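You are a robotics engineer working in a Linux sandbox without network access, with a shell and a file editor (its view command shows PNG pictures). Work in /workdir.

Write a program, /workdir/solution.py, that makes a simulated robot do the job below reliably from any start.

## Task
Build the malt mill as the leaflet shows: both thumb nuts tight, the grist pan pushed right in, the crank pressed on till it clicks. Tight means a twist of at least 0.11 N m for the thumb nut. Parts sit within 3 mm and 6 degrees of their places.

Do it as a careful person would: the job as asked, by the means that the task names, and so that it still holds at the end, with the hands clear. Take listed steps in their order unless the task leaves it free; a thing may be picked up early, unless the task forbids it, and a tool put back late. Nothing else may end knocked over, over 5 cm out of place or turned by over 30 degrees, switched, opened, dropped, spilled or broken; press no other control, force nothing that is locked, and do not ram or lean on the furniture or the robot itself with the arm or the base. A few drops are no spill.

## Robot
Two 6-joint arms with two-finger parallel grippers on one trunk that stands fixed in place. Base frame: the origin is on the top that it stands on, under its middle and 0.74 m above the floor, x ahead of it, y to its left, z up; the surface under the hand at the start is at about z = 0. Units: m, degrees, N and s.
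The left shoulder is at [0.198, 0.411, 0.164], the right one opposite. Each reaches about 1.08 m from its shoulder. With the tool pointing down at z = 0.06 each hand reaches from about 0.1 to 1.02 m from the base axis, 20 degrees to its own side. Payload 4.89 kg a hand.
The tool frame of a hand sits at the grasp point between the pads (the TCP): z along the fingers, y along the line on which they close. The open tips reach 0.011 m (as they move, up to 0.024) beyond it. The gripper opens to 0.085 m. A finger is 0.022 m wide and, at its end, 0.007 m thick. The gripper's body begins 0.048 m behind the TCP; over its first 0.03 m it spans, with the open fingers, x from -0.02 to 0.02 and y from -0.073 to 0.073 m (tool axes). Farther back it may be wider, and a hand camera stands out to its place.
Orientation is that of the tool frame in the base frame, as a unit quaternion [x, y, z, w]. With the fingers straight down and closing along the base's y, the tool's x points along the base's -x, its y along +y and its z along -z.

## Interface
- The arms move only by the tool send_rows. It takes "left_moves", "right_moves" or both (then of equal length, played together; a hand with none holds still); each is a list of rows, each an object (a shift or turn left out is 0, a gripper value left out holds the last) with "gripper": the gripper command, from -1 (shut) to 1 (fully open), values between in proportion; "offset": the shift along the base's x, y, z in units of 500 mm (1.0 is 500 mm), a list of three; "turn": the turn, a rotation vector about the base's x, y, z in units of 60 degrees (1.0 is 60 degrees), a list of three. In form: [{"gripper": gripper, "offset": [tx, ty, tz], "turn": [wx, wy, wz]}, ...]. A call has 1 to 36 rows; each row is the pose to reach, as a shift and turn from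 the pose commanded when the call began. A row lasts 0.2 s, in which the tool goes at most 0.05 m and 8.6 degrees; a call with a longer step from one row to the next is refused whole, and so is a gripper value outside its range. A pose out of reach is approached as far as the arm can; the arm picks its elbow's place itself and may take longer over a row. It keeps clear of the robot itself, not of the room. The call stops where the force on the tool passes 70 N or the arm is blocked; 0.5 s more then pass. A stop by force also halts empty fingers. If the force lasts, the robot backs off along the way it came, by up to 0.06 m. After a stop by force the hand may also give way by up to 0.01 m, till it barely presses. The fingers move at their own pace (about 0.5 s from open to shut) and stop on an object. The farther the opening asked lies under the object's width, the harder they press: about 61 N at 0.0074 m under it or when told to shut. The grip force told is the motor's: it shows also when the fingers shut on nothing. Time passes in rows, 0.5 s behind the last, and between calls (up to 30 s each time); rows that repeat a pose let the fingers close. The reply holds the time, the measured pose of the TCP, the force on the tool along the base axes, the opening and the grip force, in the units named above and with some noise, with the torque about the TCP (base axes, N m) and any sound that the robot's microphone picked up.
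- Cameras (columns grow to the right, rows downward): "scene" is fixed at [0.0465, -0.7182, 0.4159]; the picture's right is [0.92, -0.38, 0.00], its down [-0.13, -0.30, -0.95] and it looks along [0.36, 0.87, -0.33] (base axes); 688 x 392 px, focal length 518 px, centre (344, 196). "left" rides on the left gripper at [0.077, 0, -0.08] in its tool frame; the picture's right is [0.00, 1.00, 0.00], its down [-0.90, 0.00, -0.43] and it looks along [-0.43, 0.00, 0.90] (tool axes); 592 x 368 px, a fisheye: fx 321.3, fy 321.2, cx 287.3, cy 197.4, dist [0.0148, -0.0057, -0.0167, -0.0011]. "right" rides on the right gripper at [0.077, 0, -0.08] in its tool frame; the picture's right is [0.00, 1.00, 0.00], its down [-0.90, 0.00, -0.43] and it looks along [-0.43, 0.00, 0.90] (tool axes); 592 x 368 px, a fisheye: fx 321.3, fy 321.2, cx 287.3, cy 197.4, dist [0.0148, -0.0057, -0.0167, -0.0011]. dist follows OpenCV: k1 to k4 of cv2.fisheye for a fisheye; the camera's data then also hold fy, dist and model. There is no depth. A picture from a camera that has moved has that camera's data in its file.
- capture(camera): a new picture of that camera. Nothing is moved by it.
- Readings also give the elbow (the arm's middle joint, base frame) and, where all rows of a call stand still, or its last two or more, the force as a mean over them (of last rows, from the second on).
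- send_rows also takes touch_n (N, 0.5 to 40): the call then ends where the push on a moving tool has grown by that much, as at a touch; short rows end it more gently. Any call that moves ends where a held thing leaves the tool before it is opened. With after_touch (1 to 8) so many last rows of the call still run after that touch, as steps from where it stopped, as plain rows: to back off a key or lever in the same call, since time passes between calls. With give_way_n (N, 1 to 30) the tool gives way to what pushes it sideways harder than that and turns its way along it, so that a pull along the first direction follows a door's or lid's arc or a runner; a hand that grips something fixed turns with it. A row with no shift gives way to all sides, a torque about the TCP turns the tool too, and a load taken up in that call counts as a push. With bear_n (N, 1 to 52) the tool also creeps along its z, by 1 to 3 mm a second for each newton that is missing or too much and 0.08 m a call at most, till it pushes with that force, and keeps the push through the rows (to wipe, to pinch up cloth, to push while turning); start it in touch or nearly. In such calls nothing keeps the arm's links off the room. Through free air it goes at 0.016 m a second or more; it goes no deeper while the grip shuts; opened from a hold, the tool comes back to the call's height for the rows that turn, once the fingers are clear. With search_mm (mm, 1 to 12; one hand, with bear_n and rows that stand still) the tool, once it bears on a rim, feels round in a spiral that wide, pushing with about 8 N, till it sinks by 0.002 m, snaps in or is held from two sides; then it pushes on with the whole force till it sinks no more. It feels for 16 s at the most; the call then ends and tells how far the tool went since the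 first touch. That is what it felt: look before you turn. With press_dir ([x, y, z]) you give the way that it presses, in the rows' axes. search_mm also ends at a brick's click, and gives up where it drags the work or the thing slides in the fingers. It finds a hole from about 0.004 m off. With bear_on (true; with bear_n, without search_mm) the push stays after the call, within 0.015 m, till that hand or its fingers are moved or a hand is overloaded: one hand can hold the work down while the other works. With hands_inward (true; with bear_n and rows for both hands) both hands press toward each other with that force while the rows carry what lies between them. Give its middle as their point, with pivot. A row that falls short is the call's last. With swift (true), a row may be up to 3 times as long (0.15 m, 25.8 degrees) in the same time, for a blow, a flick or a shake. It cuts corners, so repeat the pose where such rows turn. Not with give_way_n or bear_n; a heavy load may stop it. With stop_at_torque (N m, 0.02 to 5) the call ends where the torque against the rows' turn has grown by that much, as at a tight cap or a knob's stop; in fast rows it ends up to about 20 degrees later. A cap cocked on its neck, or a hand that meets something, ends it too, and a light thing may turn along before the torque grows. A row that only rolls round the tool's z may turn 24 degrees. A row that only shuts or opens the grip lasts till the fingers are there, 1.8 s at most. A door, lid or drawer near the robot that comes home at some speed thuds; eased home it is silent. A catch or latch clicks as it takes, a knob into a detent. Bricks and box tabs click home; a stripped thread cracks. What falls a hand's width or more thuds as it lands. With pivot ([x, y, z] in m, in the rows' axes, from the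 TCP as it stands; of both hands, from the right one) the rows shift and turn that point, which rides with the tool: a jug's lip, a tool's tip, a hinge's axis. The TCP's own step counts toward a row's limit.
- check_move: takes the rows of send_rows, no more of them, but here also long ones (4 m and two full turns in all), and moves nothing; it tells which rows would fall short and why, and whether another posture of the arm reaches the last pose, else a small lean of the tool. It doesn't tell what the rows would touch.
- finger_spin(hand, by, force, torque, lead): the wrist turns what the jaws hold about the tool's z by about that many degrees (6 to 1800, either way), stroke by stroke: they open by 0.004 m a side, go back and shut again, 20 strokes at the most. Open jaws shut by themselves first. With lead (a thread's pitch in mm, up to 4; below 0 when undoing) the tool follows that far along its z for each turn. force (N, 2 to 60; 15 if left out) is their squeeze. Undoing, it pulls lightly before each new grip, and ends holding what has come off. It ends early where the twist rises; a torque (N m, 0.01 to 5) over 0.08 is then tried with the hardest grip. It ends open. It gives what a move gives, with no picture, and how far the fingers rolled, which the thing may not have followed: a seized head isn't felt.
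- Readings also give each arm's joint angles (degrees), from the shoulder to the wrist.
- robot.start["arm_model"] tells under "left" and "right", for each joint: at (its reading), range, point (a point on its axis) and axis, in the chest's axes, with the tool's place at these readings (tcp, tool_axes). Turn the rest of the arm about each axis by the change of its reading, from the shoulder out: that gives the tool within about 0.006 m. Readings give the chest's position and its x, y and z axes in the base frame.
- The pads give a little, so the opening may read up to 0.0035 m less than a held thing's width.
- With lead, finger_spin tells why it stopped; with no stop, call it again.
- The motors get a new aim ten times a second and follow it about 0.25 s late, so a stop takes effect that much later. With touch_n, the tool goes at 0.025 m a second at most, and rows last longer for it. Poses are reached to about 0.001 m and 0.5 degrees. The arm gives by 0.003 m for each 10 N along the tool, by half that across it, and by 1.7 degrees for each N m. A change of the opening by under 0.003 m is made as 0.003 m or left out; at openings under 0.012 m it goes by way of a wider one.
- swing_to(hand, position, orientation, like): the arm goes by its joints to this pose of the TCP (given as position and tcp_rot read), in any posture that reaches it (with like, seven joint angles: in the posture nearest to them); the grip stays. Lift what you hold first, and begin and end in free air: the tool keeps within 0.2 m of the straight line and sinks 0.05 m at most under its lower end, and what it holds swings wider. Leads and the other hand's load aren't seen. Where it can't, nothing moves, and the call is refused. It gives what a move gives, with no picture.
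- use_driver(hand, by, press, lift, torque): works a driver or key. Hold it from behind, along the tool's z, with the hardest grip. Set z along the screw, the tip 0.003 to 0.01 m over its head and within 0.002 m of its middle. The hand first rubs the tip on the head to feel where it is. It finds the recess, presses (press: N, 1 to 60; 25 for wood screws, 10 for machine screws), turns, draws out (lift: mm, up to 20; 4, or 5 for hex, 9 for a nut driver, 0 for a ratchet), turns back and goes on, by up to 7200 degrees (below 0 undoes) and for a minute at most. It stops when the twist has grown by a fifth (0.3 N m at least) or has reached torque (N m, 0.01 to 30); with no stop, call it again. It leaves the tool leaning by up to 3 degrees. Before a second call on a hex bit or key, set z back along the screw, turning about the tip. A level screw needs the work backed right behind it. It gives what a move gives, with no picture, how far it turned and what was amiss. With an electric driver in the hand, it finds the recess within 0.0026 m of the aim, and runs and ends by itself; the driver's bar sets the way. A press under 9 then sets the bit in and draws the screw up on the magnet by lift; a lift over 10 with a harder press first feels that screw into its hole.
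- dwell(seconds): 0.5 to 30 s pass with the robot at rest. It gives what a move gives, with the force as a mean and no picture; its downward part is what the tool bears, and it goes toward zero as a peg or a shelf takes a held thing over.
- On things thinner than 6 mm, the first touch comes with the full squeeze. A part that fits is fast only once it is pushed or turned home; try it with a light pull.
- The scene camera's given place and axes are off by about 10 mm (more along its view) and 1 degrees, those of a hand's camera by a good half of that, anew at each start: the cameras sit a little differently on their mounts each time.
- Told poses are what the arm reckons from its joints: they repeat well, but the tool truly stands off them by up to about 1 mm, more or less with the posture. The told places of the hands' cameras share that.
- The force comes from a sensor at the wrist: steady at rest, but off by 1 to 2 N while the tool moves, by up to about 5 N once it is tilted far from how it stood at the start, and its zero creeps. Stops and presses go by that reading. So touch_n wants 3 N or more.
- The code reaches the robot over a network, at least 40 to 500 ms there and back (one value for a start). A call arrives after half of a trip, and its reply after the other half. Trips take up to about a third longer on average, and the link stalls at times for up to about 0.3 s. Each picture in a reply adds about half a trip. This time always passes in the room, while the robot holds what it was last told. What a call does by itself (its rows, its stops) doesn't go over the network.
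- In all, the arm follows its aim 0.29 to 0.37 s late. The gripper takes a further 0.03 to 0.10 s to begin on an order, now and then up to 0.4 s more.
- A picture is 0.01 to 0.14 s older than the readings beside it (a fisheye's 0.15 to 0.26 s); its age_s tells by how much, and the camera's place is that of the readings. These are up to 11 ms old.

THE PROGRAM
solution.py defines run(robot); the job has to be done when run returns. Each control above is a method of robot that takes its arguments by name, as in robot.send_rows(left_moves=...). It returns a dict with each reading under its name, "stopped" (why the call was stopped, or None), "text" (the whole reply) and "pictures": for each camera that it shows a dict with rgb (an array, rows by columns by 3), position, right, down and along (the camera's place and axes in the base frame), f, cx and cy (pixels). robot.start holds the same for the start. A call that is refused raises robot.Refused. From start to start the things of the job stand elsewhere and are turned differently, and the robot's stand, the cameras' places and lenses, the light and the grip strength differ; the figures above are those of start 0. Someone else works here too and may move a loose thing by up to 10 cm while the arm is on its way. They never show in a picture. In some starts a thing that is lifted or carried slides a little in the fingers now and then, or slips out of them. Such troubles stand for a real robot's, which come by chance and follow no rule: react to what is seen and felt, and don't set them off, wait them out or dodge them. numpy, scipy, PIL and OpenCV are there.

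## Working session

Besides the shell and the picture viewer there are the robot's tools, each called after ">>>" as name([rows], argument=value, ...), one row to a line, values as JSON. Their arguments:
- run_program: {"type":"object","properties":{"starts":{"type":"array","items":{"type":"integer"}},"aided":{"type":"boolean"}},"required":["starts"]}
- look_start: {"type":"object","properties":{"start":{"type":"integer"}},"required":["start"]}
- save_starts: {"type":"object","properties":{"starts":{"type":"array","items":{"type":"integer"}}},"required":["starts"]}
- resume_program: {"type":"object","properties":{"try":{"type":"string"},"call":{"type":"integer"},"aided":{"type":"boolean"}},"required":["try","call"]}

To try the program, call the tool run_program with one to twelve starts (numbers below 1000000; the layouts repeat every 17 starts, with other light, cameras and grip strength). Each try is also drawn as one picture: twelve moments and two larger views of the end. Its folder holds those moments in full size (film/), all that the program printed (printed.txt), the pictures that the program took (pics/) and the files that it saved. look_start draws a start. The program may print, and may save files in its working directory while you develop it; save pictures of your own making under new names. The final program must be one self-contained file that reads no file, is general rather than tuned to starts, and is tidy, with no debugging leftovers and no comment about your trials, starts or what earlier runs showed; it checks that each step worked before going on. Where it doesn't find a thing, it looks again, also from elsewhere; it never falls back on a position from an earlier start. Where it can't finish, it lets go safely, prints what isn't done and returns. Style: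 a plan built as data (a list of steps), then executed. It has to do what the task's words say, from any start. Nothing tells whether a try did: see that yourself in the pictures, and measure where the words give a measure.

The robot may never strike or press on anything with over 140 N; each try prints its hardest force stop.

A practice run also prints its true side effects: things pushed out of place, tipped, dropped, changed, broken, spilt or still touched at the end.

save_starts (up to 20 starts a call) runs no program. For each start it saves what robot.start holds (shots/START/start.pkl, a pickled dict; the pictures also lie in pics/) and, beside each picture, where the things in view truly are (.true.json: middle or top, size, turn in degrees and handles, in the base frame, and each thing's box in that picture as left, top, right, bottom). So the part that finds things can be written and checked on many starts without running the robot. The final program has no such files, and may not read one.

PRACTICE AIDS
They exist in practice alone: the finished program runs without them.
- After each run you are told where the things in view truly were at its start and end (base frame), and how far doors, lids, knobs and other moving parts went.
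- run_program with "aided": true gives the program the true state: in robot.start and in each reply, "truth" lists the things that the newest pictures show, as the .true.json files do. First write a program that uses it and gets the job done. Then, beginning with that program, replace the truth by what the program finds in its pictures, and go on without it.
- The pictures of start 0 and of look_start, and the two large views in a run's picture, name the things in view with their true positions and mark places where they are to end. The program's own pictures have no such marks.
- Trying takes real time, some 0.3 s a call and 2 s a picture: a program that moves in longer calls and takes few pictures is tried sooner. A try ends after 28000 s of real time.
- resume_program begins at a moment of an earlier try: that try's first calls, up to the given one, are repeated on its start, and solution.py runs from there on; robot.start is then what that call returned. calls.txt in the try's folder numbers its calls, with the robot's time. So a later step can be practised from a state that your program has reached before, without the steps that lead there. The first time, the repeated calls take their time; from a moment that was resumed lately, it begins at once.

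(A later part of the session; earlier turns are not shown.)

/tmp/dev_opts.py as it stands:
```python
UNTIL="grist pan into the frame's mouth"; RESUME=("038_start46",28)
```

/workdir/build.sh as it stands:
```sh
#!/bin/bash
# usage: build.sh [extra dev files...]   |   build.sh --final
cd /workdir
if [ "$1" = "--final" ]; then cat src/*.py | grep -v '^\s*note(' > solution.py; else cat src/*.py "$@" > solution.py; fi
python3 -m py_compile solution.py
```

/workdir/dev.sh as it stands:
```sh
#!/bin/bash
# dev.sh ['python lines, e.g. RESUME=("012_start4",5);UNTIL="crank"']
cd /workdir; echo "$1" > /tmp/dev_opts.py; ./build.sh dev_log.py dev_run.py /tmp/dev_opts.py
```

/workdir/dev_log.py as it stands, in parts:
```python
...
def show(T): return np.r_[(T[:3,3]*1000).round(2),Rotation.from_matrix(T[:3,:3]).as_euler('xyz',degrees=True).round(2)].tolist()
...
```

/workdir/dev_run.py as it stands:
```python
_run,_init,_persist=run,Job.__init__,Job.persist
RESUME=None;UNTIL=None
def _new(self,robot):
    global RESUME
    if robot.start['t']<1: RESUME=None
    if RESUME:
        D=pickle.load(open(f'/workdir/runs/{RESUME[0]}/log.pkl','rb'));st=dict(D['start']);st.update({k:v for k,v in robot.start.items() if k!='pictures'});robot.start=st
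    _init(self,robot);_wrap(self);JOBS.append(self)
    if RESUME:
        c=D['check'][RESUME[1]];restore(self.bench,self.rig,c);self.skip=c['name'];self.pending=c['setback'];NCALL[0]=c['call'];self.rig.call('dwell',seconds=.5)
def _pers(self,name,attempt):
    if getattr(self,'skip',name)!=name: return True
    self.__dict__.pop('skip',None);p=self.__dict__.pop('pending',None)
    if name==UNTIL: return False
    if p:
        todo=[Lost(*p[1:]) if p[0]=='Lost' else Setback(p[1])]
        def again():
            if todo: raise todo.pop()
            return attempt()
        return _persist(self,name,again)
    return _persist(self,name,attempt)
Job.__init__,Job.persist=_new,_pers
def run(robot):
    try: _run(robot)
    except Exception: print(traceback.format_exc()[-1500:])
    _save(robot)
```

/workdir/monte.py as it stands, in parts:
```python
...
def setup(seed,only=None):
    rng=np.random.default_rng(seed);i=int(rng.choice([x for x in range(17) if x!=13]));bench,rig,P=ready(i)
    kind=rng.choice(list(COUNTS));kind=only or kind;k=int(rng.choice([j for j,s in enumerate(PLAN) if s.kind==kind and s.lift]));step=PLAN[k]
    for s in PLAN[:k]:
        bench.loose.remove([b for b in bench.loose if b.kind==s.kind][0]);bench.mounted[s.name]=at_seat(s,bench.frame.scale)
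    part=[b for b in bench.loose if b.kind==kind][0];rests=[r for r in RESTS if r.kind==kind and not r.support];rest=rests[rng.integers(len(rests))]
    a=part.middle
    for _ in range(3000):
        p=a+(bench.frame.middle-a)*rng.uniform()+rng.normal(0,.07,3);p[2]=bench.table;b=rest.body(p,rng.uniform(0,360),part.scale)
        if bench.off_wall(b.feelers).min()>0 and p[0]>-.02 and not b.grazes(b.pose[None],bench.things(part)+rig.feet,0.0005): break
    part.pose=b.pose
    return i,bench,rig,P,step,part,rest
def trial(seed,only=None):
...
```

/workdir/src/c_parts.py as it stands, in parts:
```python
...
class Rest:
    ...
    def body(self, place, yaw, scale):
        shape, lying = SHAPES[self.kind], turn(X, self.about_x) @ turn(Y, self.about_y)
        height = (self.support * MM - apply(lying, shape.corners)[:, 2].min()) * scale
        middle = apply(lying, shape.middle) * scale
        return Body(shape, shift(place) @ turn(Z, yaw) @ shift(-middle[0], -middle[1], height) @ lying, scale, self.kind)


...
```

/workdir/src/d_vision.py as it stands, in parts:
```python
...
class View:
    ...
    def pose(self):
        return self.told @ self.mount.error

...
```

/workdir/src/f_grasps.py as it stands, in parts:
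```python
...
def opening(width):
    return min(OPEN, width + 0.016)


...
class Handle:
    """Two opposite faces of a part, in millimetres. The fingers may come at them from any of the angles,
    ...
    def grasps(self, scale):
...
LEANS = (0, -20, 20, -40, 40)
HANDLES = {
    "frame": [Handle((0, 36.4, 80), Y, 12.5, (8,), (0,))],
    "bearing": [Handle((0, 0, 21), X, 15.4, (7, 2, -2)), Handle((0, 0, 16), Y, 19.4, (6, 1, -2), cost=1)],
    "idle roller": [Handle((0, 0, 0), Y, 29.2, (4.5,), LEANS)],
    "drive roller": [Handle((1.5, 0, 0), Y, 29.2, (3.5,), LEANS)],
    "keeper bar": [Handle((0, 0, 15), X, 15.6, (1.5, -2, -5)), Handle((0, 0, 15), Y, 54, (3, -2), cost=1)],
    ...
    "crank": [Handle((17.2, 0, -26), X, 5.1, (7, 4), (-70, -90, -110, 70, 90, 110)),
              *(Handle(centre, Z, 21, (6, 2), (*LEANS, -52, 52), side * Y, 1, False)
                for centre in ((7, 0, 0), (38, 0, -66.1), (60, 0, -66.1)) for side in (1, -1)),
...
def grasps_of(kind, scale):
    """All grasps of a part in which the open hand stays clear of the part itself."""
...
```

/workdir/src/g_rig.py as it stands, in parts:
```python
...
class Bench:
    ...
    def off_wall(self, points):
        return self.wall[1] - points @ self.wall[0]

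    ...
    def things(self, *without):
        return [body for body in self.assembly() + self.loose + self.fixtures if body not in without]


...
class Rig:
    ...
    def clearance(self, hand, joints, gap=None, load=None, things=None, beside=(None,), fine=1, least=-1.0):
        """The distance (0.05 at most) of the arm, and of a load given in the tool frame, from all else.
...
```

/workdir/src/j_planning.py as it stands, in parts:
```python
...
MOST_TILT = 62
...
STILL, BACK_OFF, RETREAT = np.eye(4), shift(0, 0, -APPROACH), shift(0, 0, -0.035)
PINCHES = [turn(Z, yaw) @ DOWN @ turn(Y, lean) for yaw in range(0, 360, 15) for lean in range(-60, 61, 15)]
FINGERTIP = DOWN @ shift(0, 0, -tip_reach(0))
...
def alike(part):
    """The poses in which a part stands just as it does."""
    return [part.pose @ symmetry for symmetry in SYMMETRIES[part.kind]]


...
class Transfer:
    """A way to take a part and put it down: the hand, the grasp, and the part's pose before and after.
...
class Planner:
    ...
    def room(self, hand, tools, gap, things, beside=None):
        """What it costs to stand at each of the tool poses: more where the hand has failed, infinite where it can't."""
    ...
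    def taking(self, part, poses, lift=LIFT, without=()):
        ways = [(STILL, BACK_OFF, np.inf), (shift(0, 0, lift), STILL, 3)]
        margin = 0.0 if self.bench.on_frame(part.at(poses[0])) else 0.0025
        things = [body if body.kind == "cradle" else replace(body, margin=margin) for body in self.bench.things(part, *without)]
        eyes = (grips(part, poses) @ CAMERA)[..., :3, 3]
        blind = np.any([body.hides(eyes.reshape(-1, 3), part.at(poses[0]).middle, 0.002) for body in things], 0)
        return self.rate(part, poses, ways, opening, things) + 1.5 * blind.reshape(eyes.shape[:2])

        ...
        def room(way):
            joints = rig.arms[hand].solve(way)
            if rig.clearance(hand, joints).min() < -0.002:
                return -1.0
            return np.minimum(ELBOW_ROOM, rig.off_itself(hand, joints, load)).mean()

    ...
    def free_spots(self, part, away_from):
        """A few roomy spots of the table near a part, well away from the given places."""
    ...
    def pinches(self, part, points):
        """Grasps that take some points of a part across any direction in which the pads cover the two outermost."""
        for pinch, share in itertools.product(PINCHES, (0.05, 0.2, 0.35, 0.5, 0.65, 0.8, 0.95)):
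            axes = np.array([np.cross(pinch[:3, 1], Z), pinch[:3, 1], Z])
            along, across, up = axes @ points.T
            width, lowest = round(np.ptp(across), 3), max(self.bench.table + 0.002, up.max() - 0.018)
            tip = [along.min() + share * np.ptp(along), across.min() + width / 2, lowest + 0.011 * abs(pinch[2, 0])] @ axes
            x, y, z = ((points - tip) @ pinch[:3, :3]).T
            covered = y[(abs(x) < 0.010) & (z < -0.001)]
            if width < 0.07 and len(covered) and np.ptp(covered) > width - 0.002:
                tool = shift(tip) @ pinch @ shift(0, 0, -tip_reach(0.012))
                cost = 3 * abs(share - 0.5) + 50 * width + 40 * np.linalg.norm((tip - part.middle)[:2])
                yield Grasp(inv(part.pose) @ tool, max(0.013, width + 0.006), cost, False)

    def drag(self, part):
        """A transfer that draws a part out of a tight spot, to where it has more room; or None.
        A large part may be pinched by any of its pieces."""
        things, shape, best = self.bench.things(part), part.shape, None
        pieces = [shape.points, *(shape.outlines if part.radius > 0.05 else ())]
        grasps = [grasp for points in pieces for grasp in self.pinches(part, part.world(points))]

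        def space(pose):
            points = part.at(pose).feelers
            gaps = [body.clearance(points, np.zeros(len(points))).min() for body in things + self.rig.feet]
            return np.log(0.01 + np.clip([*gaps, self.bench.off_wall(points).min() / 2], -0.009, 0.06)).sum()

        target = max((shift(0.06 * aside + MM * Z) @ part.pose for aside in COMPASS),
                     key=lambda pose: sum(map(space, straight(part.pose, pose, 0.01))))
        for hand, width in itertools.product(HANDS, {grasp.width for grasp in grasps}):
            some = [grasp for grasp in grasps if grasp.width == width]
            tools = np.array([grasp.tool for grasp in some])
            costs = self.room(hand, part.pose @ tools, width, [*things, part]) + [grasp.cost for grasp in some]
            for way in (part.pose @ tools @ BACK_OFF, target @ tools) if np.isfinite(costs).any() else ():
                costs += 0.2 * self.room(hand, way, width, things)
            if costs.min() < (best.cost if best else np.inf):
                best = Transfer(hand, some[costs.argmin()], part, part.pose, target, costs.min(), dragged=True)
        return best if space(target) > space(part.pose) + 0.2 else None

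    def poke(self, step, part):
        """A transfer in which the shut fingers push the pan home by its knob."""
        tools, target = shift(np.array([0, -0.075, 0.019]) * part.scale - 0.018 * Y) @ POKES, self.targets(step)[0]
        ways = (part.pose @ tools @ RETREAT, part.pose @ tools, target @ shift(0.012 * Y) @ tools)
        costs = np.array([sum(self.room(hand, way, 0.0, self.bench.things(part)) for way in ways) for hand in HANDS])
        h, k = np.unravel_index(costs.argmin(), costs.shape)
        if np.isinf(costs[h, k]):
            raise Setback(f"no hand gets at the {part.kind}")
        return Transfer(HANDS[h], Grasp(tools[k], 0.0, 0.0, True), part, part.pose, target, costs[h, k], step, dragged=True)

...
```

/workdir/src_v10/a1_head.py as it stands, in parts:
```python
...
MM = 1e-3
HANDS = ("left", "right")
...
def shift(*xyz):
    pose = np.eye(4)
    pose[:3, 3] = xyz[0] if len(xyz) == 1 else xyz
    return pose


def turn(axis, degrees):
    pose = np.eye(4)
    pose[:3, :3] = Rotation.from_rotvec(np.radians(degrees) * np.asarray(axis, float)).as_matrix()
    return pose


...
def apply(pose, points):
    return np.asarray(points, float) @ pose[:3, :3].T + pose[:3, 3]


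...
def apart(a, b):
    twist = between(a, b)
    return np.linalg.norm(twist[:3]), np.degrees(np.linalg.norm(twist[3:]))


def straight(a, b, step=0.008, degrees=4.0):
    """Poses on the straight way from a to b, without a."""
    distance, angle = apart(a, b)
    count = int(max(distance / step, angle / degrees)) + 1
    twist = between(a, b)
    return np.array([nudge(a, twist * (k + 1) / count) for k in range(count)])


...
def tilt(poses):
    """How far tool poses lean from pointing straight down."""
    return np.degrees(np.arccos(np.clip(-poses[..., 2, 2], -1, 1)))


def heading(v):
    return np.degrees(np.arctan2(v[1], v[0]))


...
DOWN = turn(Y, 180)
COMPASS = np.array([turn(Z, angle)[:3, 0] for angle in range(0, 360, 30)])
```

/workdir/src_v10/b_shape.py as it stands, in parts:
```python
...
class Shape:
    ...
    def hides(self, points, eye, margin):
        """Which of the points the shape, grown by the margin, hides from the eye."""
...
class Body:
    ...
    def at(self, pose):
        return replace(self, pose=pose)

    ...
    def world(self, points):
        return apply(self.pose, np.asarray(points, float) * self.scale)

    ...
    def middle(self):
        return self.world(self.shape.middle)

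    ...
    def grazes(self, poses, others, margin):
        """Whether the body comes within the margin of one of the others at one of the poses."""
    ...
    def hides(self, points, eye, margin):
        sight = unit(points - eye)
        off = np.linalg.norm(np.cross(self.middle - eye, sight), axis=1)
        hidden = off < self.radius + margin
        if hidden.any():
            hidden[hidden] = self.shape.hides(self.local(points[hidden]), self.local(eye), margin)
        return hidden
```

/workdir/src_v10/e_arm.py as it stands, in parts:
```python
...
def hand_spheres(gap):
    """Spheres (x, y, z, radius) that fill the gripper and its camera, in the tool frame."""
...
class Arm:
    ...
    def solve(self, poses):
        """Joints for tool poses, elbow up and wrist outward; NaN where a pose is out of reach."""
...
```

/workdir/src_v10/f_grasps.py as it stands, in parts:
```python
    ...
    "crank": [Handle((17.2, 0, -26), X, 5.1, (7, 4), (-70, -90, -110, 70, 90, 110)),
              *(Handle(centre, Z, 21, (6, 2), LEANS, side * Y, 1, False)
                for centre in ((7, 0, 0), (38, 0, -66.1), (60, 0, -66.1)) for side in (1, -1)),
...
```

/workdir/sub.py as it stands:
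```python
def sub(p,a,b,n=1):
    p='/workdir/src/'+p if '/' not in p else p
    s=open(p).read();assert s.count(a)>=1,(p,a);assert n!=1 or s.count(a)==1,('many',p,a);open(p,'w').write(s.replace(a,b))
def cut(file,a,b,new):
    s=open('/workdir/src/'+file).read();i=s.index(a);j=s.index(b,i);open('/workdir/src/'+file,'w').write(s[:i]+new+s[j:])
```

```bash
cd /workdir && cat > /tmp/t.py <<'EOF'
import sys; sys.argv=['x']; exec(open('/workdir/monte.py').read())
for seed in (1115,1037):
    i,bench,rig,P,step,part,rest=setup(seed)
    G=grasps_of(part.kind,part.scale);print(seed,show(part.pose),len(G))
    for h in HANDLES[part.kind]:
        for g in h.grasps(part.scale):
            T=part.pose@g.tool
            if tilt(T)<MOST_TILT and g.cost==h.cost:
                sp=hand_spheres(opening(g.width));c=part.clearance(apply(T,sp[:,:3]),sp[:,3])
                print(h.centre,h.closing,'tilt %.0f self %.1f@%d'%(tilt(T),c.min()*1e3,c.argmin()), *([why(rig,hd,rig.arms[hd].solve(T),opening(g.width)) for hd in HANDS] if c.min()>MM else []))
EOF
python3 /tmp/t.py | cut -c1-230; sed -n 1,60p src/e_arm.py
```

```text
1115 [452.48, 389.82, 43.42, -29.19, -90.0, 0.0] 144
(0, -66, 23.8) [0. 0. 1.] tilt 60 self 5.8@40 q[28, 22, 147, 171, 150, 88] table:7@0 frame0:-20@127 bearing1:14@33 bearing2:-25@127 bearing3:15@34 bearing4:-16@43 idle roller5:-27@127 drive roller6:-19@43 keeper bar7:5@33 keeper b
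(0, -66, 23.8) [0. 0. 1.] tilt 60 self 5.8@12 q[28, 22, 147, 171, 150, -92] frame0:-20@127 bearing1:14@33 bearing2:-25@127 bearing3:15@34 bearing4:-16@43 idle roller5:-27@127 drive roller6:-19@43 keeper bar7:5@33 keeper bar8:-27@1
(0, -66, 23.8) [0. 0. 1.] tilt 45 self 4.1@40 q[21, 11, 148, 167, 134, 78] frame0:-15@129 bearing2:-4@129 bearing4:8@129 idle roller5:-23@131 drive roller6:-1@131 keeper bar8:-5@127 thumb nut10:-7@43 hopper12:-43@43 pan13:4@84 q[5
(0, -66, 23.8) [0. 0. 1.] tilt 45 self 4.1@12 q[21, 11, 148, 167, 134, -102] frame0:-17@133 bearing2:-6@134 bearing4:22@134 idle roller5:-13@134 drive roller6:17@134 keeper bar8:-5@127 thumb nut10:-7@43 hopper12:-43@43 pan13:4@56 
(0, -66, 23.8) [0. 0. 1.] tilt 30 self 2.7@40 q[11, 1, 148, 159, 118, 69] frame0:-9@129 bearing2:-14@129 bearing4:12@129 idle roller5:-21@129 drive roller6:7@129 keeper bar8:-11@129 thumb nut10:8@131 hopper12:-32@128 pan13:3@84 q[
(0, -66, 23.8) [0. 0. 1.] tilt 30 self 2.7@12 q[11, 1, 148, 159, 118, -111] frame0:9@133 bearing2:15@134 idle roller5:18@133 keeper bar8:9@134 thumb nut10:25@134 hopper12:-32@128 pan13:3@56 NaN
(0, -66, 23.8) [0. 0. 1.] tilt 15 self 1.7@40 q[0, -6, 146, 148, 103, 60] frame0:20@129 bearing2:6@129 idle roller5:11@129 keeper bar8:-1@129 thumb nut10:15@129 hopper12:-17@129 pan13:2@84 q[56, 47, 70, 132, 89, -4] frame0:20@129 
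(0, -66, 23.8) [0. 0. 1.] tilt 15 self 1.7@12 q[0, -6, 146, 148, 103, -120] hopper12:5@134 pan13:2@56 NaN
(0, -66, 23.8) [0. 0. 1.] tilt 0 self -5.6@61
(0, -66, 23.8) [0. 0. 1.] tilt 0 self -5.6@32
(0, -66, 23.8) [0. 0. 1.] tilt 15 self -7.8@61
(0, -66, 23.8) [0. 0. 1.] tilt 15 self -7.8@32
(0, -66, 23.8) [0. 0. 1.] tilt 30 self -7.8@61
(0, -66, 23.8) [0. 0. 1.] tilt 30 self -7.8@32
(0, -66, 23.8) [0. 0. 1.] tilt 45 self -18.5@89
(0, -66, 23.8) [0. 0. 1.] tilt 45 self -7.8@32
(0, -66, 23.8) [0. 0. 1.] tilt 60 self -18.7@83
(0, -66, 23.8) [0. 0. 1.] tilt 60 self -18.7@83
(23, -52, 32) [0. 1. 0.] tilt 50 self -3.3@4
(23, -52, 32) [0. 1. 0.] tilt 50 self -3.3@56
(-23, -52, 32) [0. 1. 0.] tilt 50 self 1.2@43 NaN q[71, 72, 32, 92, 139, 105] self:-93@0 table:4@0 hopper12:-14@29 pan13:1@87 mast15:2@18
(-23, -52, 32) [0. 1. 0.] tilt 50 self 1.2@15 NaN q[71, 72, 32, 92, 139, -75] self:-93@0 table:7@0 hopper12:-14@29 pan13:1@59 mast15:2@18
1037 [216.39, -229.02, 14.55, 180.0, 53.0, 111.74] 288
(7, 0, 0) [0. 0. 1.] tilt 59 self -3.4@40
(7, 0, 0) [0. 0. 1.] tilt 59 self -3.4@12
(7, 0, 0) [0. 0. 1.] tilt 51 self -2.5@40
(7, 0, 0) [0. 0. 1.] tilt 51 self -2.5@12
(7, 0, 0) [0. 0. 1.] tilt 59 self -3.4@52
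(7, 0, 0) [0. 0. 1.] tilt 59 self -3.4@0
(7, 0, 0) [0. 0. 1.] tilt 51 self -2.5@52
(7, 0, 0) [0. 0. 1.] tilt 51 self -2.5@0
(38, 0, -66.1) [0. 0. 1.] tilt 59 self -1.7@15
(38, 0, -66.1) [0. 0. 1.] tilt 59 self -1.7@43
(38, 0, -66.1) [0. 0. 1.] tilt 51 self -3.7@15
(38, 0, -66.1) [0. 0. 1.] tilt 51 self -3.7@43
(38, 0, -66.1) [0. 0. 1.] tilt 59 self -1.7@3
(38, 0, -66.1) [0. 0. 1.] tilt 59 self -1.7@55
(38, 0, -66.1) [0. 0. 1.] tilt 51 self -3.7@3
(38, 0, -66.1) [0. 0. 1.] tilt 51 self -3.7@55
(60, 0, -66.1) [0. 0. 1.] tilt 59 self 8.3@13 q[81, 51, 73, 77, 131, -76] self:-77@0 table:-8@0 crank13:8@90 mast15:-22@18 NaN
(60, 0, -66.1) [0. 0. 1.] tilt 59 self 8.3@41 q[81, 51, 73, 77, 131, 104] self:-77@0 table:-8@0 crank13:8@45 mast15:-22@18 NaN
(60, 0, -66.1) [0. 0. 1.] tilt 51 self 1.1@32 q[78, 49, 72, 79, 122, -81] self:-116@0 table:-8@0 crank13:1@76 mast15:-6@18 NaN
(60, 0, -66.1) [0. 0. 1.] tilt 51 self 1.1@61 q[78, 49, 72, 79, 122, 99] self:-116@0 table:-8@0 crank13:1@105 mast15:-6@18 NaN
(60, 0, -66.1) [0. 0. 1.] tilt 59 self 8.3@1 q[48, 45, 84, 78, 54, -110] table:-8@0 frame0:-15@129 bearing4:15@124 drive roller6:-4@127 keeper bar8:21@124 crank13:8@45 q[18, 21, 128, 92, 70, 148] table:-8@0 frame0:-15@129 bearing4
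(60, 0, -66.1) [0. 0. 1.] tilt 59 self 8.3@53 q[48, 45, 84, 78, 54, 70] table:-8@0 frame0:-1@126 bearing4:15@126 drive roller6:-4@127 keeper bar8:21@126 crank13:8@90 q[18, 21, 128, 92, 70, -32] table:-8@0 frame0:-1@126 bearing4:15
(60, 0, -66.1) [0. 0. 1.] tilt 51 self 1.1@21 q[52, 44, 81, 81, 63, -105] table:-8@0 frame0:4@129 bearing2:24@129 bearing4:22@129 drive roller6:16@127 crank13:1@65 q[14, 12, 137, 102, 67, 149] table:-8@0 frame0:4@129 bearing2:24@1
(60, 0, -66.1) [0. 0. 1.] tilt 51 self 1.1@72 q[52, 44, 81, 81, 63, 75] table:-8@0 frame0:16@126 drive roller6:12@134 crank13:1@116 q[14, 12, 137, 102, 67, -31] table:-8@0 frame0:16@126 drive roller6:12@134 crank13:1@116
(43.9, 0, -66.1) [1. 0. 0.] tilt 53 self 7.9@46 q[62, 41, 135, 229, 85, 86] table:-8@0 frame0:22@134 hopper11:-46@31 crank13:8@90 mast15:1@37 q[66, 19, 126, 102, 125, 59] table:-8@0 frame0:22@134 crank13:8@90 mast15:16@42
(43.9, 0, -66.1) [1. 0. 0.] tilt 53 self 7.9@6 q[62, 41, 135, 229, 85, -94] table:-8@0 frame0:-19@129 idle roller5:24@129 drive roller6:-5@130 hopper11:-46@31 crank13:8@50 mast15:1@37 q[66, 19, 126, 102, 125, -121] table:-8@0 fram
(43.9, 0, -66.1) [1. 0. 0.] tilt 54 self 7.9@46 q[52, 41, 137, 227, 62, 79] table:-9@0 frame0:-8@134 bearing3:7@43 drive roller6:5@134 keeper bar7:3@43 thumb nut9:12@42 hopper11:-37@32 crank13:8@90 q[60, 23, 120, 93, 116, 58] tabl
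(43.9, 0, -66.1) [1. 0. 0.] tilt 54 self 7.9@6 q[52, 41, 137, 227, 62, -101] table:-9@0 frame0:-15@130 bearing2:19@130 bearing3:7@43 bearing4:6@130 idle roller5:6@130 drive roller6:-19@130 keeper bar7:3@43 keeper bar8:14@130 thumb
(43.9, 0, -66.1) [1. 0. 0.] tilt 59 self 7.9@46 q[44, 42, 135, 216, 42, 69] table:-10@0 frame0:-30@42 bearing1:-14@42 bearing3:-32@43 bearing4:11@133 idle roller5:-9@42 drive roller6:-29@43 keeper bar7:-36@43 keeper bar8:23@134 th
(43.9, 0, -66.1) [1. 0. 0.] tilt 59 self 7.9@0 q[44, 42, 135, 216, 42, -111] table:-10@0 frame0:-30@42 bearing1:-14@42 bearing2:2@130 bearing3:-32@43 bearing4:-4@130 idle roller5:-9@42 drive roller6:-29@43 keeper bar7:-36@43 keepe
(43.9, 0, -66.1) [1. 0. 0.] tilt 59 self 7.9@46 q[80, 45, 124, 217, 129, 99] table:-10@0 crank13:8@84 mast15:-59@38 q[78, 18, 141, 129, 143, 56] table:-10@0 crank13:8@84 mast15:-44@40
(43.9, 0, -66.1) [1. 0. 0.] tilt 59 self 7.9@6 q[80, 45, 124, 217, 129, -81] table:-10@0 crank13:8@50 mast15:-59@38 q[78, 18, 141, 129, 143, -124] table:-10@0 crank13:8@50 mast15:-44@40
(43.9, 0, -66.1) [1. 0. 0.] tilt 54 self 7.9@46 q[72, 42, 131, 225, 108, 93] table:-9@0 hopper11:-3@31 crank13:8@90 mast15:-29@35 q[73, 18, 133, 114, 133, 58] table:-9@0 crank13:8@90 mast15:-18@43
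(43.9, 0, -66.1) [1. 0. 0.] tilt 54 self 7.9@6 q[72, 42, 131, 225, 108, -87] table:-9@0 frame0:11@129 drive roller6:23@129 hopper11:-3@31 crank13:8@50 mast15:-29@35 q[73, 18, 133, 114, 133, -122] table:-9@0 frame0:11@129 drive rol
(10.2, 0, 0) [1. 0. 0.] tilt 53 self -14.8@37
(10.2, 0, 0) [1. 0. 0.] tilt 53 self -14.8@66
(10.2, 0, 0) [1. 0. 0.] tilt 54 self -11.5@33
(10.2, 0, 0) [1. 0. 0.] tilt 54 self -11.5@62
(10.2, 0, 0) [1. 0. 0.] tilt 59 self 2.6@33 q[48, 46, 123, 211, 45, 72] table:-10@0 frame0:-44@38 bearing1:-33@38 bearing2:3@43 bearing3:-34@38 bearing4:-21@43 idle roller5:-27@38 drive roller6:-33@37 keeper bar7:-43@38 keeper bar
(10.2, 0, 0) [1. 0. 0.] tilt 59 self 2.6@62 q[48, 46, 123, 211, 45, -108] table:-10@0 frame0:-44@38 bearing1:-33@38 bearing2:3@43 bearing3:-34@38 bearing4:-21@43 idle roller5:-27@38 drive roller6:-33@37 keeper bar7:-43@38 keeper b
(10.2, 0, 0) [1. 0. 0.] tilt 59 self 2.6@22 q[79, 49, 113, 211, 128, 98] self:10@0 table:-10@0 frame0:-3@31 bearing3:21@31 drive roller6:22@31 crank13:3@66 mast15:-72@36 q[71, 19, 153, 150, 146, 46] table:-10@0 crank13:3@66 mast15
(10.2, 0, 0) [1. 0. 0.] tilt 59 self 2.6@73 q[79, 49, 113, 211, 128, -82] self:10@0 table:-10@0 frame0:-3@31 bearing3:21@31 drive roller6:22@31 crank13:3@117 mast15:-72@36 q[71, 19, 153, 150, 146, -134] table:-10@0 crank13:3@117 m
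(10.2, 0, 0) [1. 0. 0.] tilt 54 self -11.5@22
(10.2, 0, 0) [1. 0. 0.] tilt 54 self -11.5@73


# ---------------------------------------------------------------- the arms

UPPER_ARM, FOREARM, WRIST_SIDE, WRIST_OUT, WRIST_DOWN = 0.425, 0.392, 0.134, 0.1, 0.242
CAMERA = shift(0.0766, 0, -0.080) @ turn(Z, 90) @ turn(X, -25.5)
OPEN = 0.085
FOOT, SHOULDER, UPPER, ELBOW, WRIST = 5, 9, 18, 21, 31  # where these links end among an arm's spheres


def tip_reach(gap):
    """How far the finger tips stand beyond the TCP at an opening."""
    return np.sqrt(0.0575 ** 2 - (gap / 2 - 0.0057) ** 2) - 0.033


def beads(a, b, radius, count):
    return np.c_[np.linspace(a, b, count), np.full(count, radius)]


def hand_spheres(gap):
    """Spheres (x, y, z, radius) that fill the gripper and its camera, in the tool frame."""
    y, tip = gap / 2, tip_reach(gap)
    knuckle = np.array([0.055 + 0.08 * gap, -0.064 - 0.27 * gap])
    side = [beads((x, y + 0.0038, tip - 0.003), (x, y + 0.0038, tip - 0.034), 0.0038, 6) for x in (-0.0078, 0, 0.0078)]
    for x in (-1, 1):
        side += [beads((0.004 * x, y + 0.009, tip - 0.030), (0.004 * x, y + 0.024, tip - 0.051), 0.008, 3),
                 beads((0.012 * x, y + 0.008, tip - 0.045), (0.012 * x, 0.014, -0.075), 0.008, 4),
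                 beads((0.004 * x, y + 0.026, tip - 0.053), (0.004 * x, *knuckle), 0.009, 4)]
    side = np.vstack(side)
    return np.vstack([side, side * [1, -1, 1, 1], beads((0, -0.025, -0.090), (0, 0.025, -0.090), 0.026, 3),
                      beads((0, 0, -0.112), (0, 0, -0.145), 0.042, 2),
                      beads((0.082, -0.005, -0.090), (0.082, 0.005, -0.090), 0.021, 2),
                      beads((0.070, 0, -0.110), (0.045, 0, -0.125), 0.016, 2),
                      beads((-0.043, 0, -0.085), (-0.043, 0, -0.105), 0.020, 2)])


# The spheres that the robot allows for its hand, whatever the opening, when it keeps clear of itself.
BULK = np.vstack([*(beads((0, side * 0.033, 0.003), (0, side * 0.05, -0.038), 0.02, 3) for side in (-1, 1)),
                  beads((0, -0.048, -0.078), (0, 0.048, -0.078), 0.028, 3), beads((0, 0, -0.112), (0, 0, -0.145), 0.045, 2),
                  beads((0.082, 0, -0.09), (-0.045, 0, -0.1), 0.028, 4)])


class Arm:
    """Kinematics of one arm. Joint vectors hold its six moving joints, in degrees."""

    def __init__(self, hand, start):
        model = start["arm_model"][hand]
        self.base = np.add(model["point"][0], start["chest position"])
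        self.side = np.sign(model["axis"][0][2])
        self.limits = np.delete(np.array(model["range"]), 2, 0) + np.outer([6, 6, 4, 4, 6, 13], [1, -1])

    def chain(self, joints):
        q = np.radians(np.atleast_2d(joints))
        bearing, pitch = self.side * q[:, 0], q[:, 1] + q[:, 2] - q[:, 3]
        out = np.c_[np.cos(bearing), np.sin(bearing), 0 * bearing]
        aside = self.side * np.cross(Z, out)

        def leaning(angle):
            return out * np.sin(angle)[:, None] + Z * np.cos(angle)[:, None]
```

```bash
cd /workdir && cat > e_.py <<'EOF'
from sub import sub, cut
sub('f_grasps.py', '''Handle(centre, Z, 21, (6, 2), (*LEANS, -52, 52), side * Y''', '''Handle(centre, Z, 21, (6, 2), LEANS, side * Y''')
EOF
python3 e_.py; cat >> monte.py <<'EOF'
def plot(bench,rig,part,half=.25,px=380):
    im=np.full((px,px,3),255,np.uint8);c=part.middle[:2];f=lambda p:np.int32(np.c_[-(p[:,1]*MM-c[1]),-(p[:,0]*MM-c[0])]/half*px/2+px/2)
    for b in bench.things()+rig.feet:
        for o in b.shape.outlines: cv2.polylines(im,[cv2.convexHull(f(b.world(o)/MM))],True,(255,0,0) if b is part else (0,0,0),1)
    cv2.polylines(im,[f(np.array([[bench.wall[1],-1],[bench.wall[1],1]])/MM)],False,(0,0,255),1)
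    return im
EOF
cat > /tmp/t.py <<'EOF'
import sys; sys.argv=['x']; exec(open('/workdir/monte.py').read())
I=[]
for seed in (6,39,52,95,1072,1015):
    i,bench,rig,P,step,part,rest=setup(seed)
    I.append(plot(bench,rig,part))
wr('/workdir/v/mc.png',np.vstack([np.hstack(I[:3]),np.hstack(I[3:])])) if 0 else cv2.imwrite('/workdir/v/mc.png',np.vstack([np.hstack(I[:3]),np.hstack(I[3:])])[...,::-1])
EOF
python3 /tmp/t.py
```

```text
(no output)
```

View /workdir/v/mc.png

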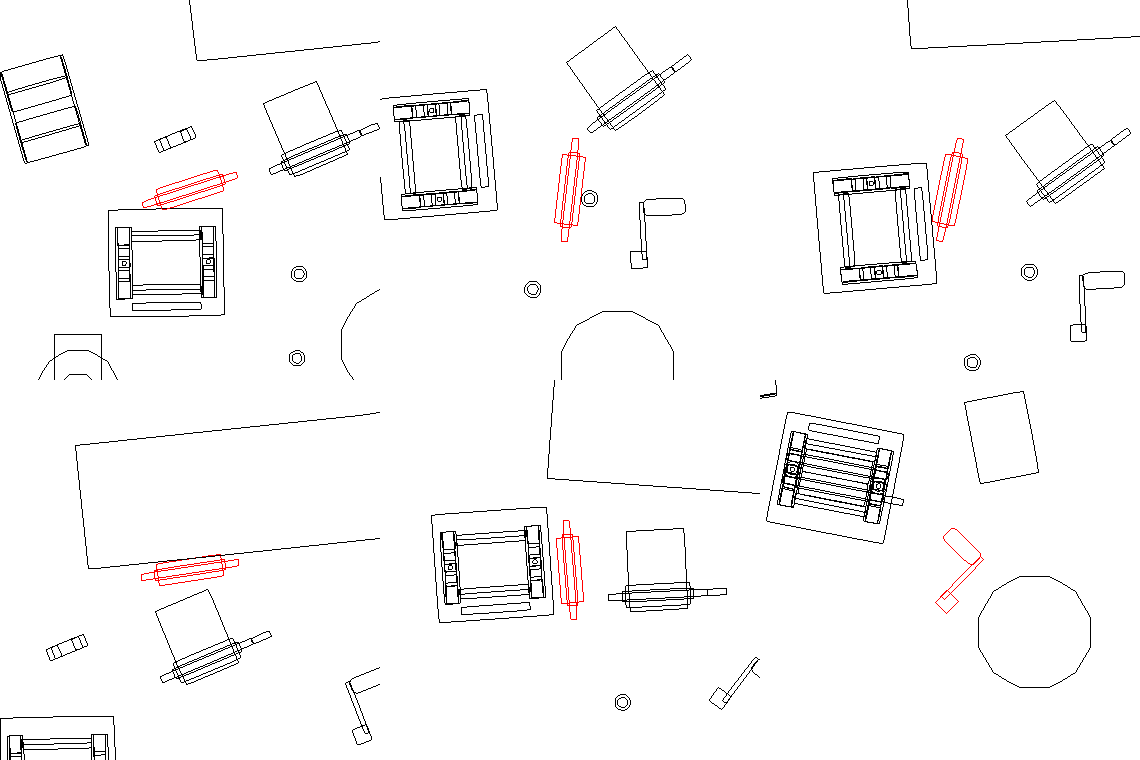

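```bash
cd /workdir && cat > e_.py <<'EOF'
from sub import sub, cut
sub('j_planning.py', '''        for pinch, share in itertools.product(PINCHES, (0.05,''', '''        square = turn(Z, heading(part.pose[:3, abs(part.pose[2, :3]).round(1).argmin()]))
        for pinch, share in itertools.product(square @ PINCHES, (0.05,''')
sub('j_planning.py', '''PINCHES = [turn(Z, yaw) @ DOWN @ turn(Y, lean) for yaw in range(0, 360, 15) for lean in range(-60, 61, 15)]''',
 '''PINCHES = np.array([turn(Z, yaw) @ DOWN @ turn(Y, lean) for yaw in range(0, 360, 15) for lean in range(-60, 61, 15)])''')
EOF
python3 e_.py; export OMP_NUM_THREADS=1; (timeout 300 python3 monte.py l 6,39,52 > /tmp/m3.txt 2>&1 & timeout 300 python3 monte.py l 95,1072,1015,1119 > /tmp/m4.txt 2>&1; wait); cat /tmp/m3.txt /tmp/m4.txt | cut -c1-170
```

```text
ok 6 L7 idle roller/0,0 at [ 264. -147.] near frame 1 wall 407: Al1 Dl4 Mr1 [5s]
ok 39 L16 idle roller/0,0 at [ 293. -358.] near thumb nut 3 wall 466: Dl4 Ml2 [3s]
ok 52 L16 idle roller/0,0 at [ 389. -280.] near frame 3 wall 371: Dr4 Mr1 [2s]
FAIL 95 L7 idle roller/0,0 at [ 432. -290.] near leaflet 5 wall 245: Al1 [3s]
ok 1072 L12 idle roller/0,0 at [ 407. -131.] near frame 11 wall 281: Ar1 Dr5 Ml2 [4s]
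FAIL 1015 L9 crank/-90,0 at [ 142. -309.] near foot 34 wall 470: [9s]
FAIL 1119 L14 keeper bar/180,0 at [453.  83.] near frame 1 wall 236: [2s]
```

```bash
cd /workdir && cat > /tmp/t.py <<'EOF'
import sys; sys.argv=['x']; exec(open('/workdir/monte.py').read())
for seed in (95,1015,1119):
    i,bench,rig,P,step,part,rest=setup(seed);self=P
    things, shape = self.bench.things(part), part.shape
    pieces = [shape.points, *(shape.outlines if part.radius > 0.05 else ())]
    grasps = [grasp for points in pieces for grasp in self.pinches(part, part.world(points))]
    def space(pose):
        points = part.at(pose).feelers
        gaps = [body.clearance(points, np.zeros(len(points))).min() for body in things + self.rig.feet]
        return np.log(0.01 + np.clip([*gaps, self.bench.off_wall(points).min() / 2], -0.009, 0.06)).sum()
    s0=space(part.pose)
    for d in (.06,.03): print(seed,d,np.round([space(shift(d*a)@part.pose)-s0 for a in COMPASS],1))
    for hand in HANDS: print(hand,len(grasps),sum(np.isfinite(self.room(hand,part.pose@np.array([g.tool for g in grasps if g.width==w]),w,[*things,part])).sum() for w in {g.width for g in grasps}))
    print('take',np.isfinite(P.taking(part,alike(part))).sum(),'spots',len(list(P.free_spots(part,()))))
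EOF
python3 /tmp/t.py
```

```text
95 0.06 [ 1.3  1.1  0.4  0.1  0.2 -0.1 -0.7 -0.6 -0.3 -0.1  0.1  0.8]
95 0.03 [ 0.3  0.2  0.1  0.   0.1 -0.2 -0.2 -0.5 -0.1 -0.1 -0.2  0.1]
left 472 6
right 472 6
take 0 spots 5
1015 0.06 [-0.3  0.1 -0.3 -0.4  0.  -0.  -1.2 -3.8 -3.8 -3.8 -1.3 -1. ]
1015 0.03 [ 0.2  0.3  0.3  0.3  0.3 -0.  -0.5 -0.8 -1.2 -0.9 -0.5 -0.2]
left 1704 35
right 1704 32
take 0 spots 5
1119 0.06 [ 2.5  2.5  2.2  1.1 -0.4 -0.5 -0.7  0.6  0.5  0.9  2.1  2.5]
1119 0.03 [ 1.8  1.7  1.5  0.7 -0.5 -0.8 -1.1 -0.3  0.   0.7  1.4  1.7]
left 392 2
right 392 2
take 0 spots 5
```

```bash
cd /workdir && cat > e_.py <<'EOF'
from sub import sub, cut
cut('j_planning.py', '    def drag(self, part):', '    def poke(self', '''    def drag_targets(self, part):
        """The best few poses that a part could slide to, where it can be taken or at least has more room."""
        things = self.bench.things(part) + self.rig.feet

        def gaps(pose):
            points = part.at(pose).feelers
            return np.r_[[body.clearance(points, np.zeros(len(points))).min() for body in things], self.bench.off_wall(points).min() / 2]

        def cost(pose):
            return min(10, self.taking(part, alike(part.at(pose))).min()) - np.log(0.01 + np.clip(gaps(pose), -0.009, 0.06)).sum()

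        least, now = np.minimum(gaps(part.pose), 2 * MM) - 2 * MM, cost(part.pose)
        poses = [shift(far * aside + MM * Z) @ part.pose for aside in COMPASS for far in (0.03, 0.06, 0.1)]
        rated = [(cost(pose) + 5 * apart(part.pose, pose)[0], k) for k, pose in enumerate(poses)
                 if all((gaps(way) > least).all() for way in straight(part.pose, pose, 0.01))
                 and not any(body.hides(part.at(pose).middle[None], part.middle, 0).any() for body in things)]
        return [poses[k] for there, k in sorted(rated)[:6] if there < now]

    def drag(self, part):
        """A transfer that draws a part out of a tight spot, or None. A large part may be pinched by any of its pieces."""
        things, shape, holds = self.bench.things(part), part.shape, []
        pieces = [shape.points, *(shape.outlines if part.radius > 0.05 else ())]
        grasps = [grasp for points in pieces for grasp in self.pinches(part, part.world(points))]
        for hand, width in itertools.product(HANDS, {grasp.width for grasp in grasps}):
            some = [grasp for grasp in grasps if grasp.width == width]
            tools = part.pose @ np.array([grasp.tool for grasp in some])
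            costs = self.room(hand, tools, width, [*things, part]) + 0.2 * self.room(hand, tools @ BACK_OFF, width, things)
            holds += [(cost + grasp.cost, hand, grasp) for cost, grasp in zip(costs, some) if np.isfinite(cost)]
        holds.sort(key=lambda hold: hold[0])
        for target, (cost, hand, grasp) in itertools.product(self.drag_targets(part) if holds else (), holds[:40]):
            if np.isfinite(self.room(hand, straight(part.pose, target, 0.02) @ grasp.tool, grasp.width, things)).all():
                return Transfer(hand, grasp, part, part.pose, target, cost, dragged=True)
        return None

''')
sub('/workdir/monte.py','''    part.pose=b.pose
''','''    if ('roller' in kind or kind=='thumb nut' and rest.about_x==90) and seed>=2000:
        d=np.cross(b.pose[:3,0 if 'roller' in kind else 2],Z)*rng.choice([-1,1])*.002
        for _ in range(int(rng.uniform(20,200))):
            n=b.at(shift(d)@b.pose)
            if bench.off_wall(n.feelers).min()<0 or n.middle[0]<-.02 or abs(n.middle[1])>.68 or n.grazes(n.pose[None],bench.things(part)+rig.feet,0.): break
            b=n
    part.pose=b.pose
''')
EOF
python3 e_.py; export OMP_NUM_THREADS=1; (timeout 500 sh -c 'python3 monte.py l 6,39,52; python3 monte.py 2000 30 "idle roller"' > /tmp/m3.txt 2>&1 & timeout 500 sh -c 'python3 monte.py l 95,1072,1015,1119;python3 monte.py 2100 30 "drive roller"' > /tmp/m4.txt 2>&1; wait); cat /tmp/m3.txt /tmp/m4.txt | grep -v ': M[lr]' | cut -c1-170; cat /tmp/m3.txt /tmp/m4.txt | wc -l
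```

```text
ok 6 L7 idle roller/0,0 at [ 264. -147.] near frame 1 wall 407: Dl4 Ml2 [3s]
ok 39 L16 idle roller/0,0 at [ 293. -358.] near thumb nut 3 wall 466: Dl3 Ml1 [4s]
ok 52 L16 idle roller/0,0 at [ 389. -280.] near frame 3 wall 371: Dr3 Mr1 [3s]
ok 2002 L14 idle roller/0,0 at [414.  26.] near leaflet 2 wall 257: Dr3 Mr1 [2s]
ok 2007 L6 idle roller/0,0 at [ 417. -163.] near cradle 0 wall 360: Dr5 Ml1 [4s]
FAIL 2010 L12 idle roller/0,0 at [ 462. -118.] near frame 0 wall 226: Ar1 [3s]
ok 2011 L11 idle roller/0,0 at [491.  15.] near leaflet 1 wall 248: Dr4 Mr1 [3s]
ok 2016 L3 idle roller/0,0 at [430.  13.] near keeper bar 3 wall 279: Al6 Ml1 [3s]
ok 2018 L4 idle roller/0,0 at [262. -11.] near frame 0 wall 507: Dl5 Mr1 [3s]
FAIL 2022 L11 idle roller/0,0 at [ 561. -178.] near leaflet 1 wall 179: Al1 [3s]
ok 2025 L7 idle roller/0,0 at [ 290. -227.] near cradle 3 wall 355: Al1 Mr1 [2s]
ok 95 L7 idle roller/0,0 at [ 432. -290.] near leaflet 5 wall 245: Dl5 Ml2 [2s]
ok 1072 L12 idle roller/0,0 at [ 407. -131.] near frame 11 wall 281: Dr5 Ml1 [3s]
ok 1015 L9 crank/-90,0 at [ 142. -309.] near foot 34 wall 470: Dr6 Ml5 [16s]
FAIL 1119 L14 keeper bar/180,0 at [453.  83.] near frame 1 wall 236: [5s]
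ok 2105 L9 drive roller/0,0 at [ 195. -245.] near frame 1 wall 391: Dl4 Ml3 [3s]
ok 2123 L15 drive roller/0,0 at [242. -96.] near frame 1 wall 496: Al1 Dr4 Ml3 [7s]
ok 2126 L14 drive roller/0,0 at [205. 116.] near thumb nut 1 wall 461: Dr3 Ml3 [4s]
67
```

```bash
cd /workdir; export OMP_NUM_THREADS=1; (timeout 560 python3 monte.py 3000 200 > /tmp/m1.txt 2>&1 & timeout 560 python3 monte.py 4000 200 > /tmp/m2.txt 2>&1; wait); cat /tmp/m1.txt /tmp/m2.txt | awk '{print $1}' | sort | uniq -c; grep -hv '^ok' /tmp/m1.txt /tmp/m2.txt | grep -v 0,127| cut -c1-170
```

```text
     13 FAIL
    230 ok
FAIL 3064 L2 idle roller/0,0 at [749. 177.] near bearing 50 wall 1: Al1 [3s]
FAIL 4021 L14 keeper bar/0,90 at [454.  94.] near frame 6 wall 217: Al1 [8s]
FAIL 4071 L2 drive roller/0,0 at [ 577. -170.] near leaflet 0 wall 126: Al1 [6s]
```

```bash
cd /workdir && ./dev.sh ''
```

```text
(no output)
```

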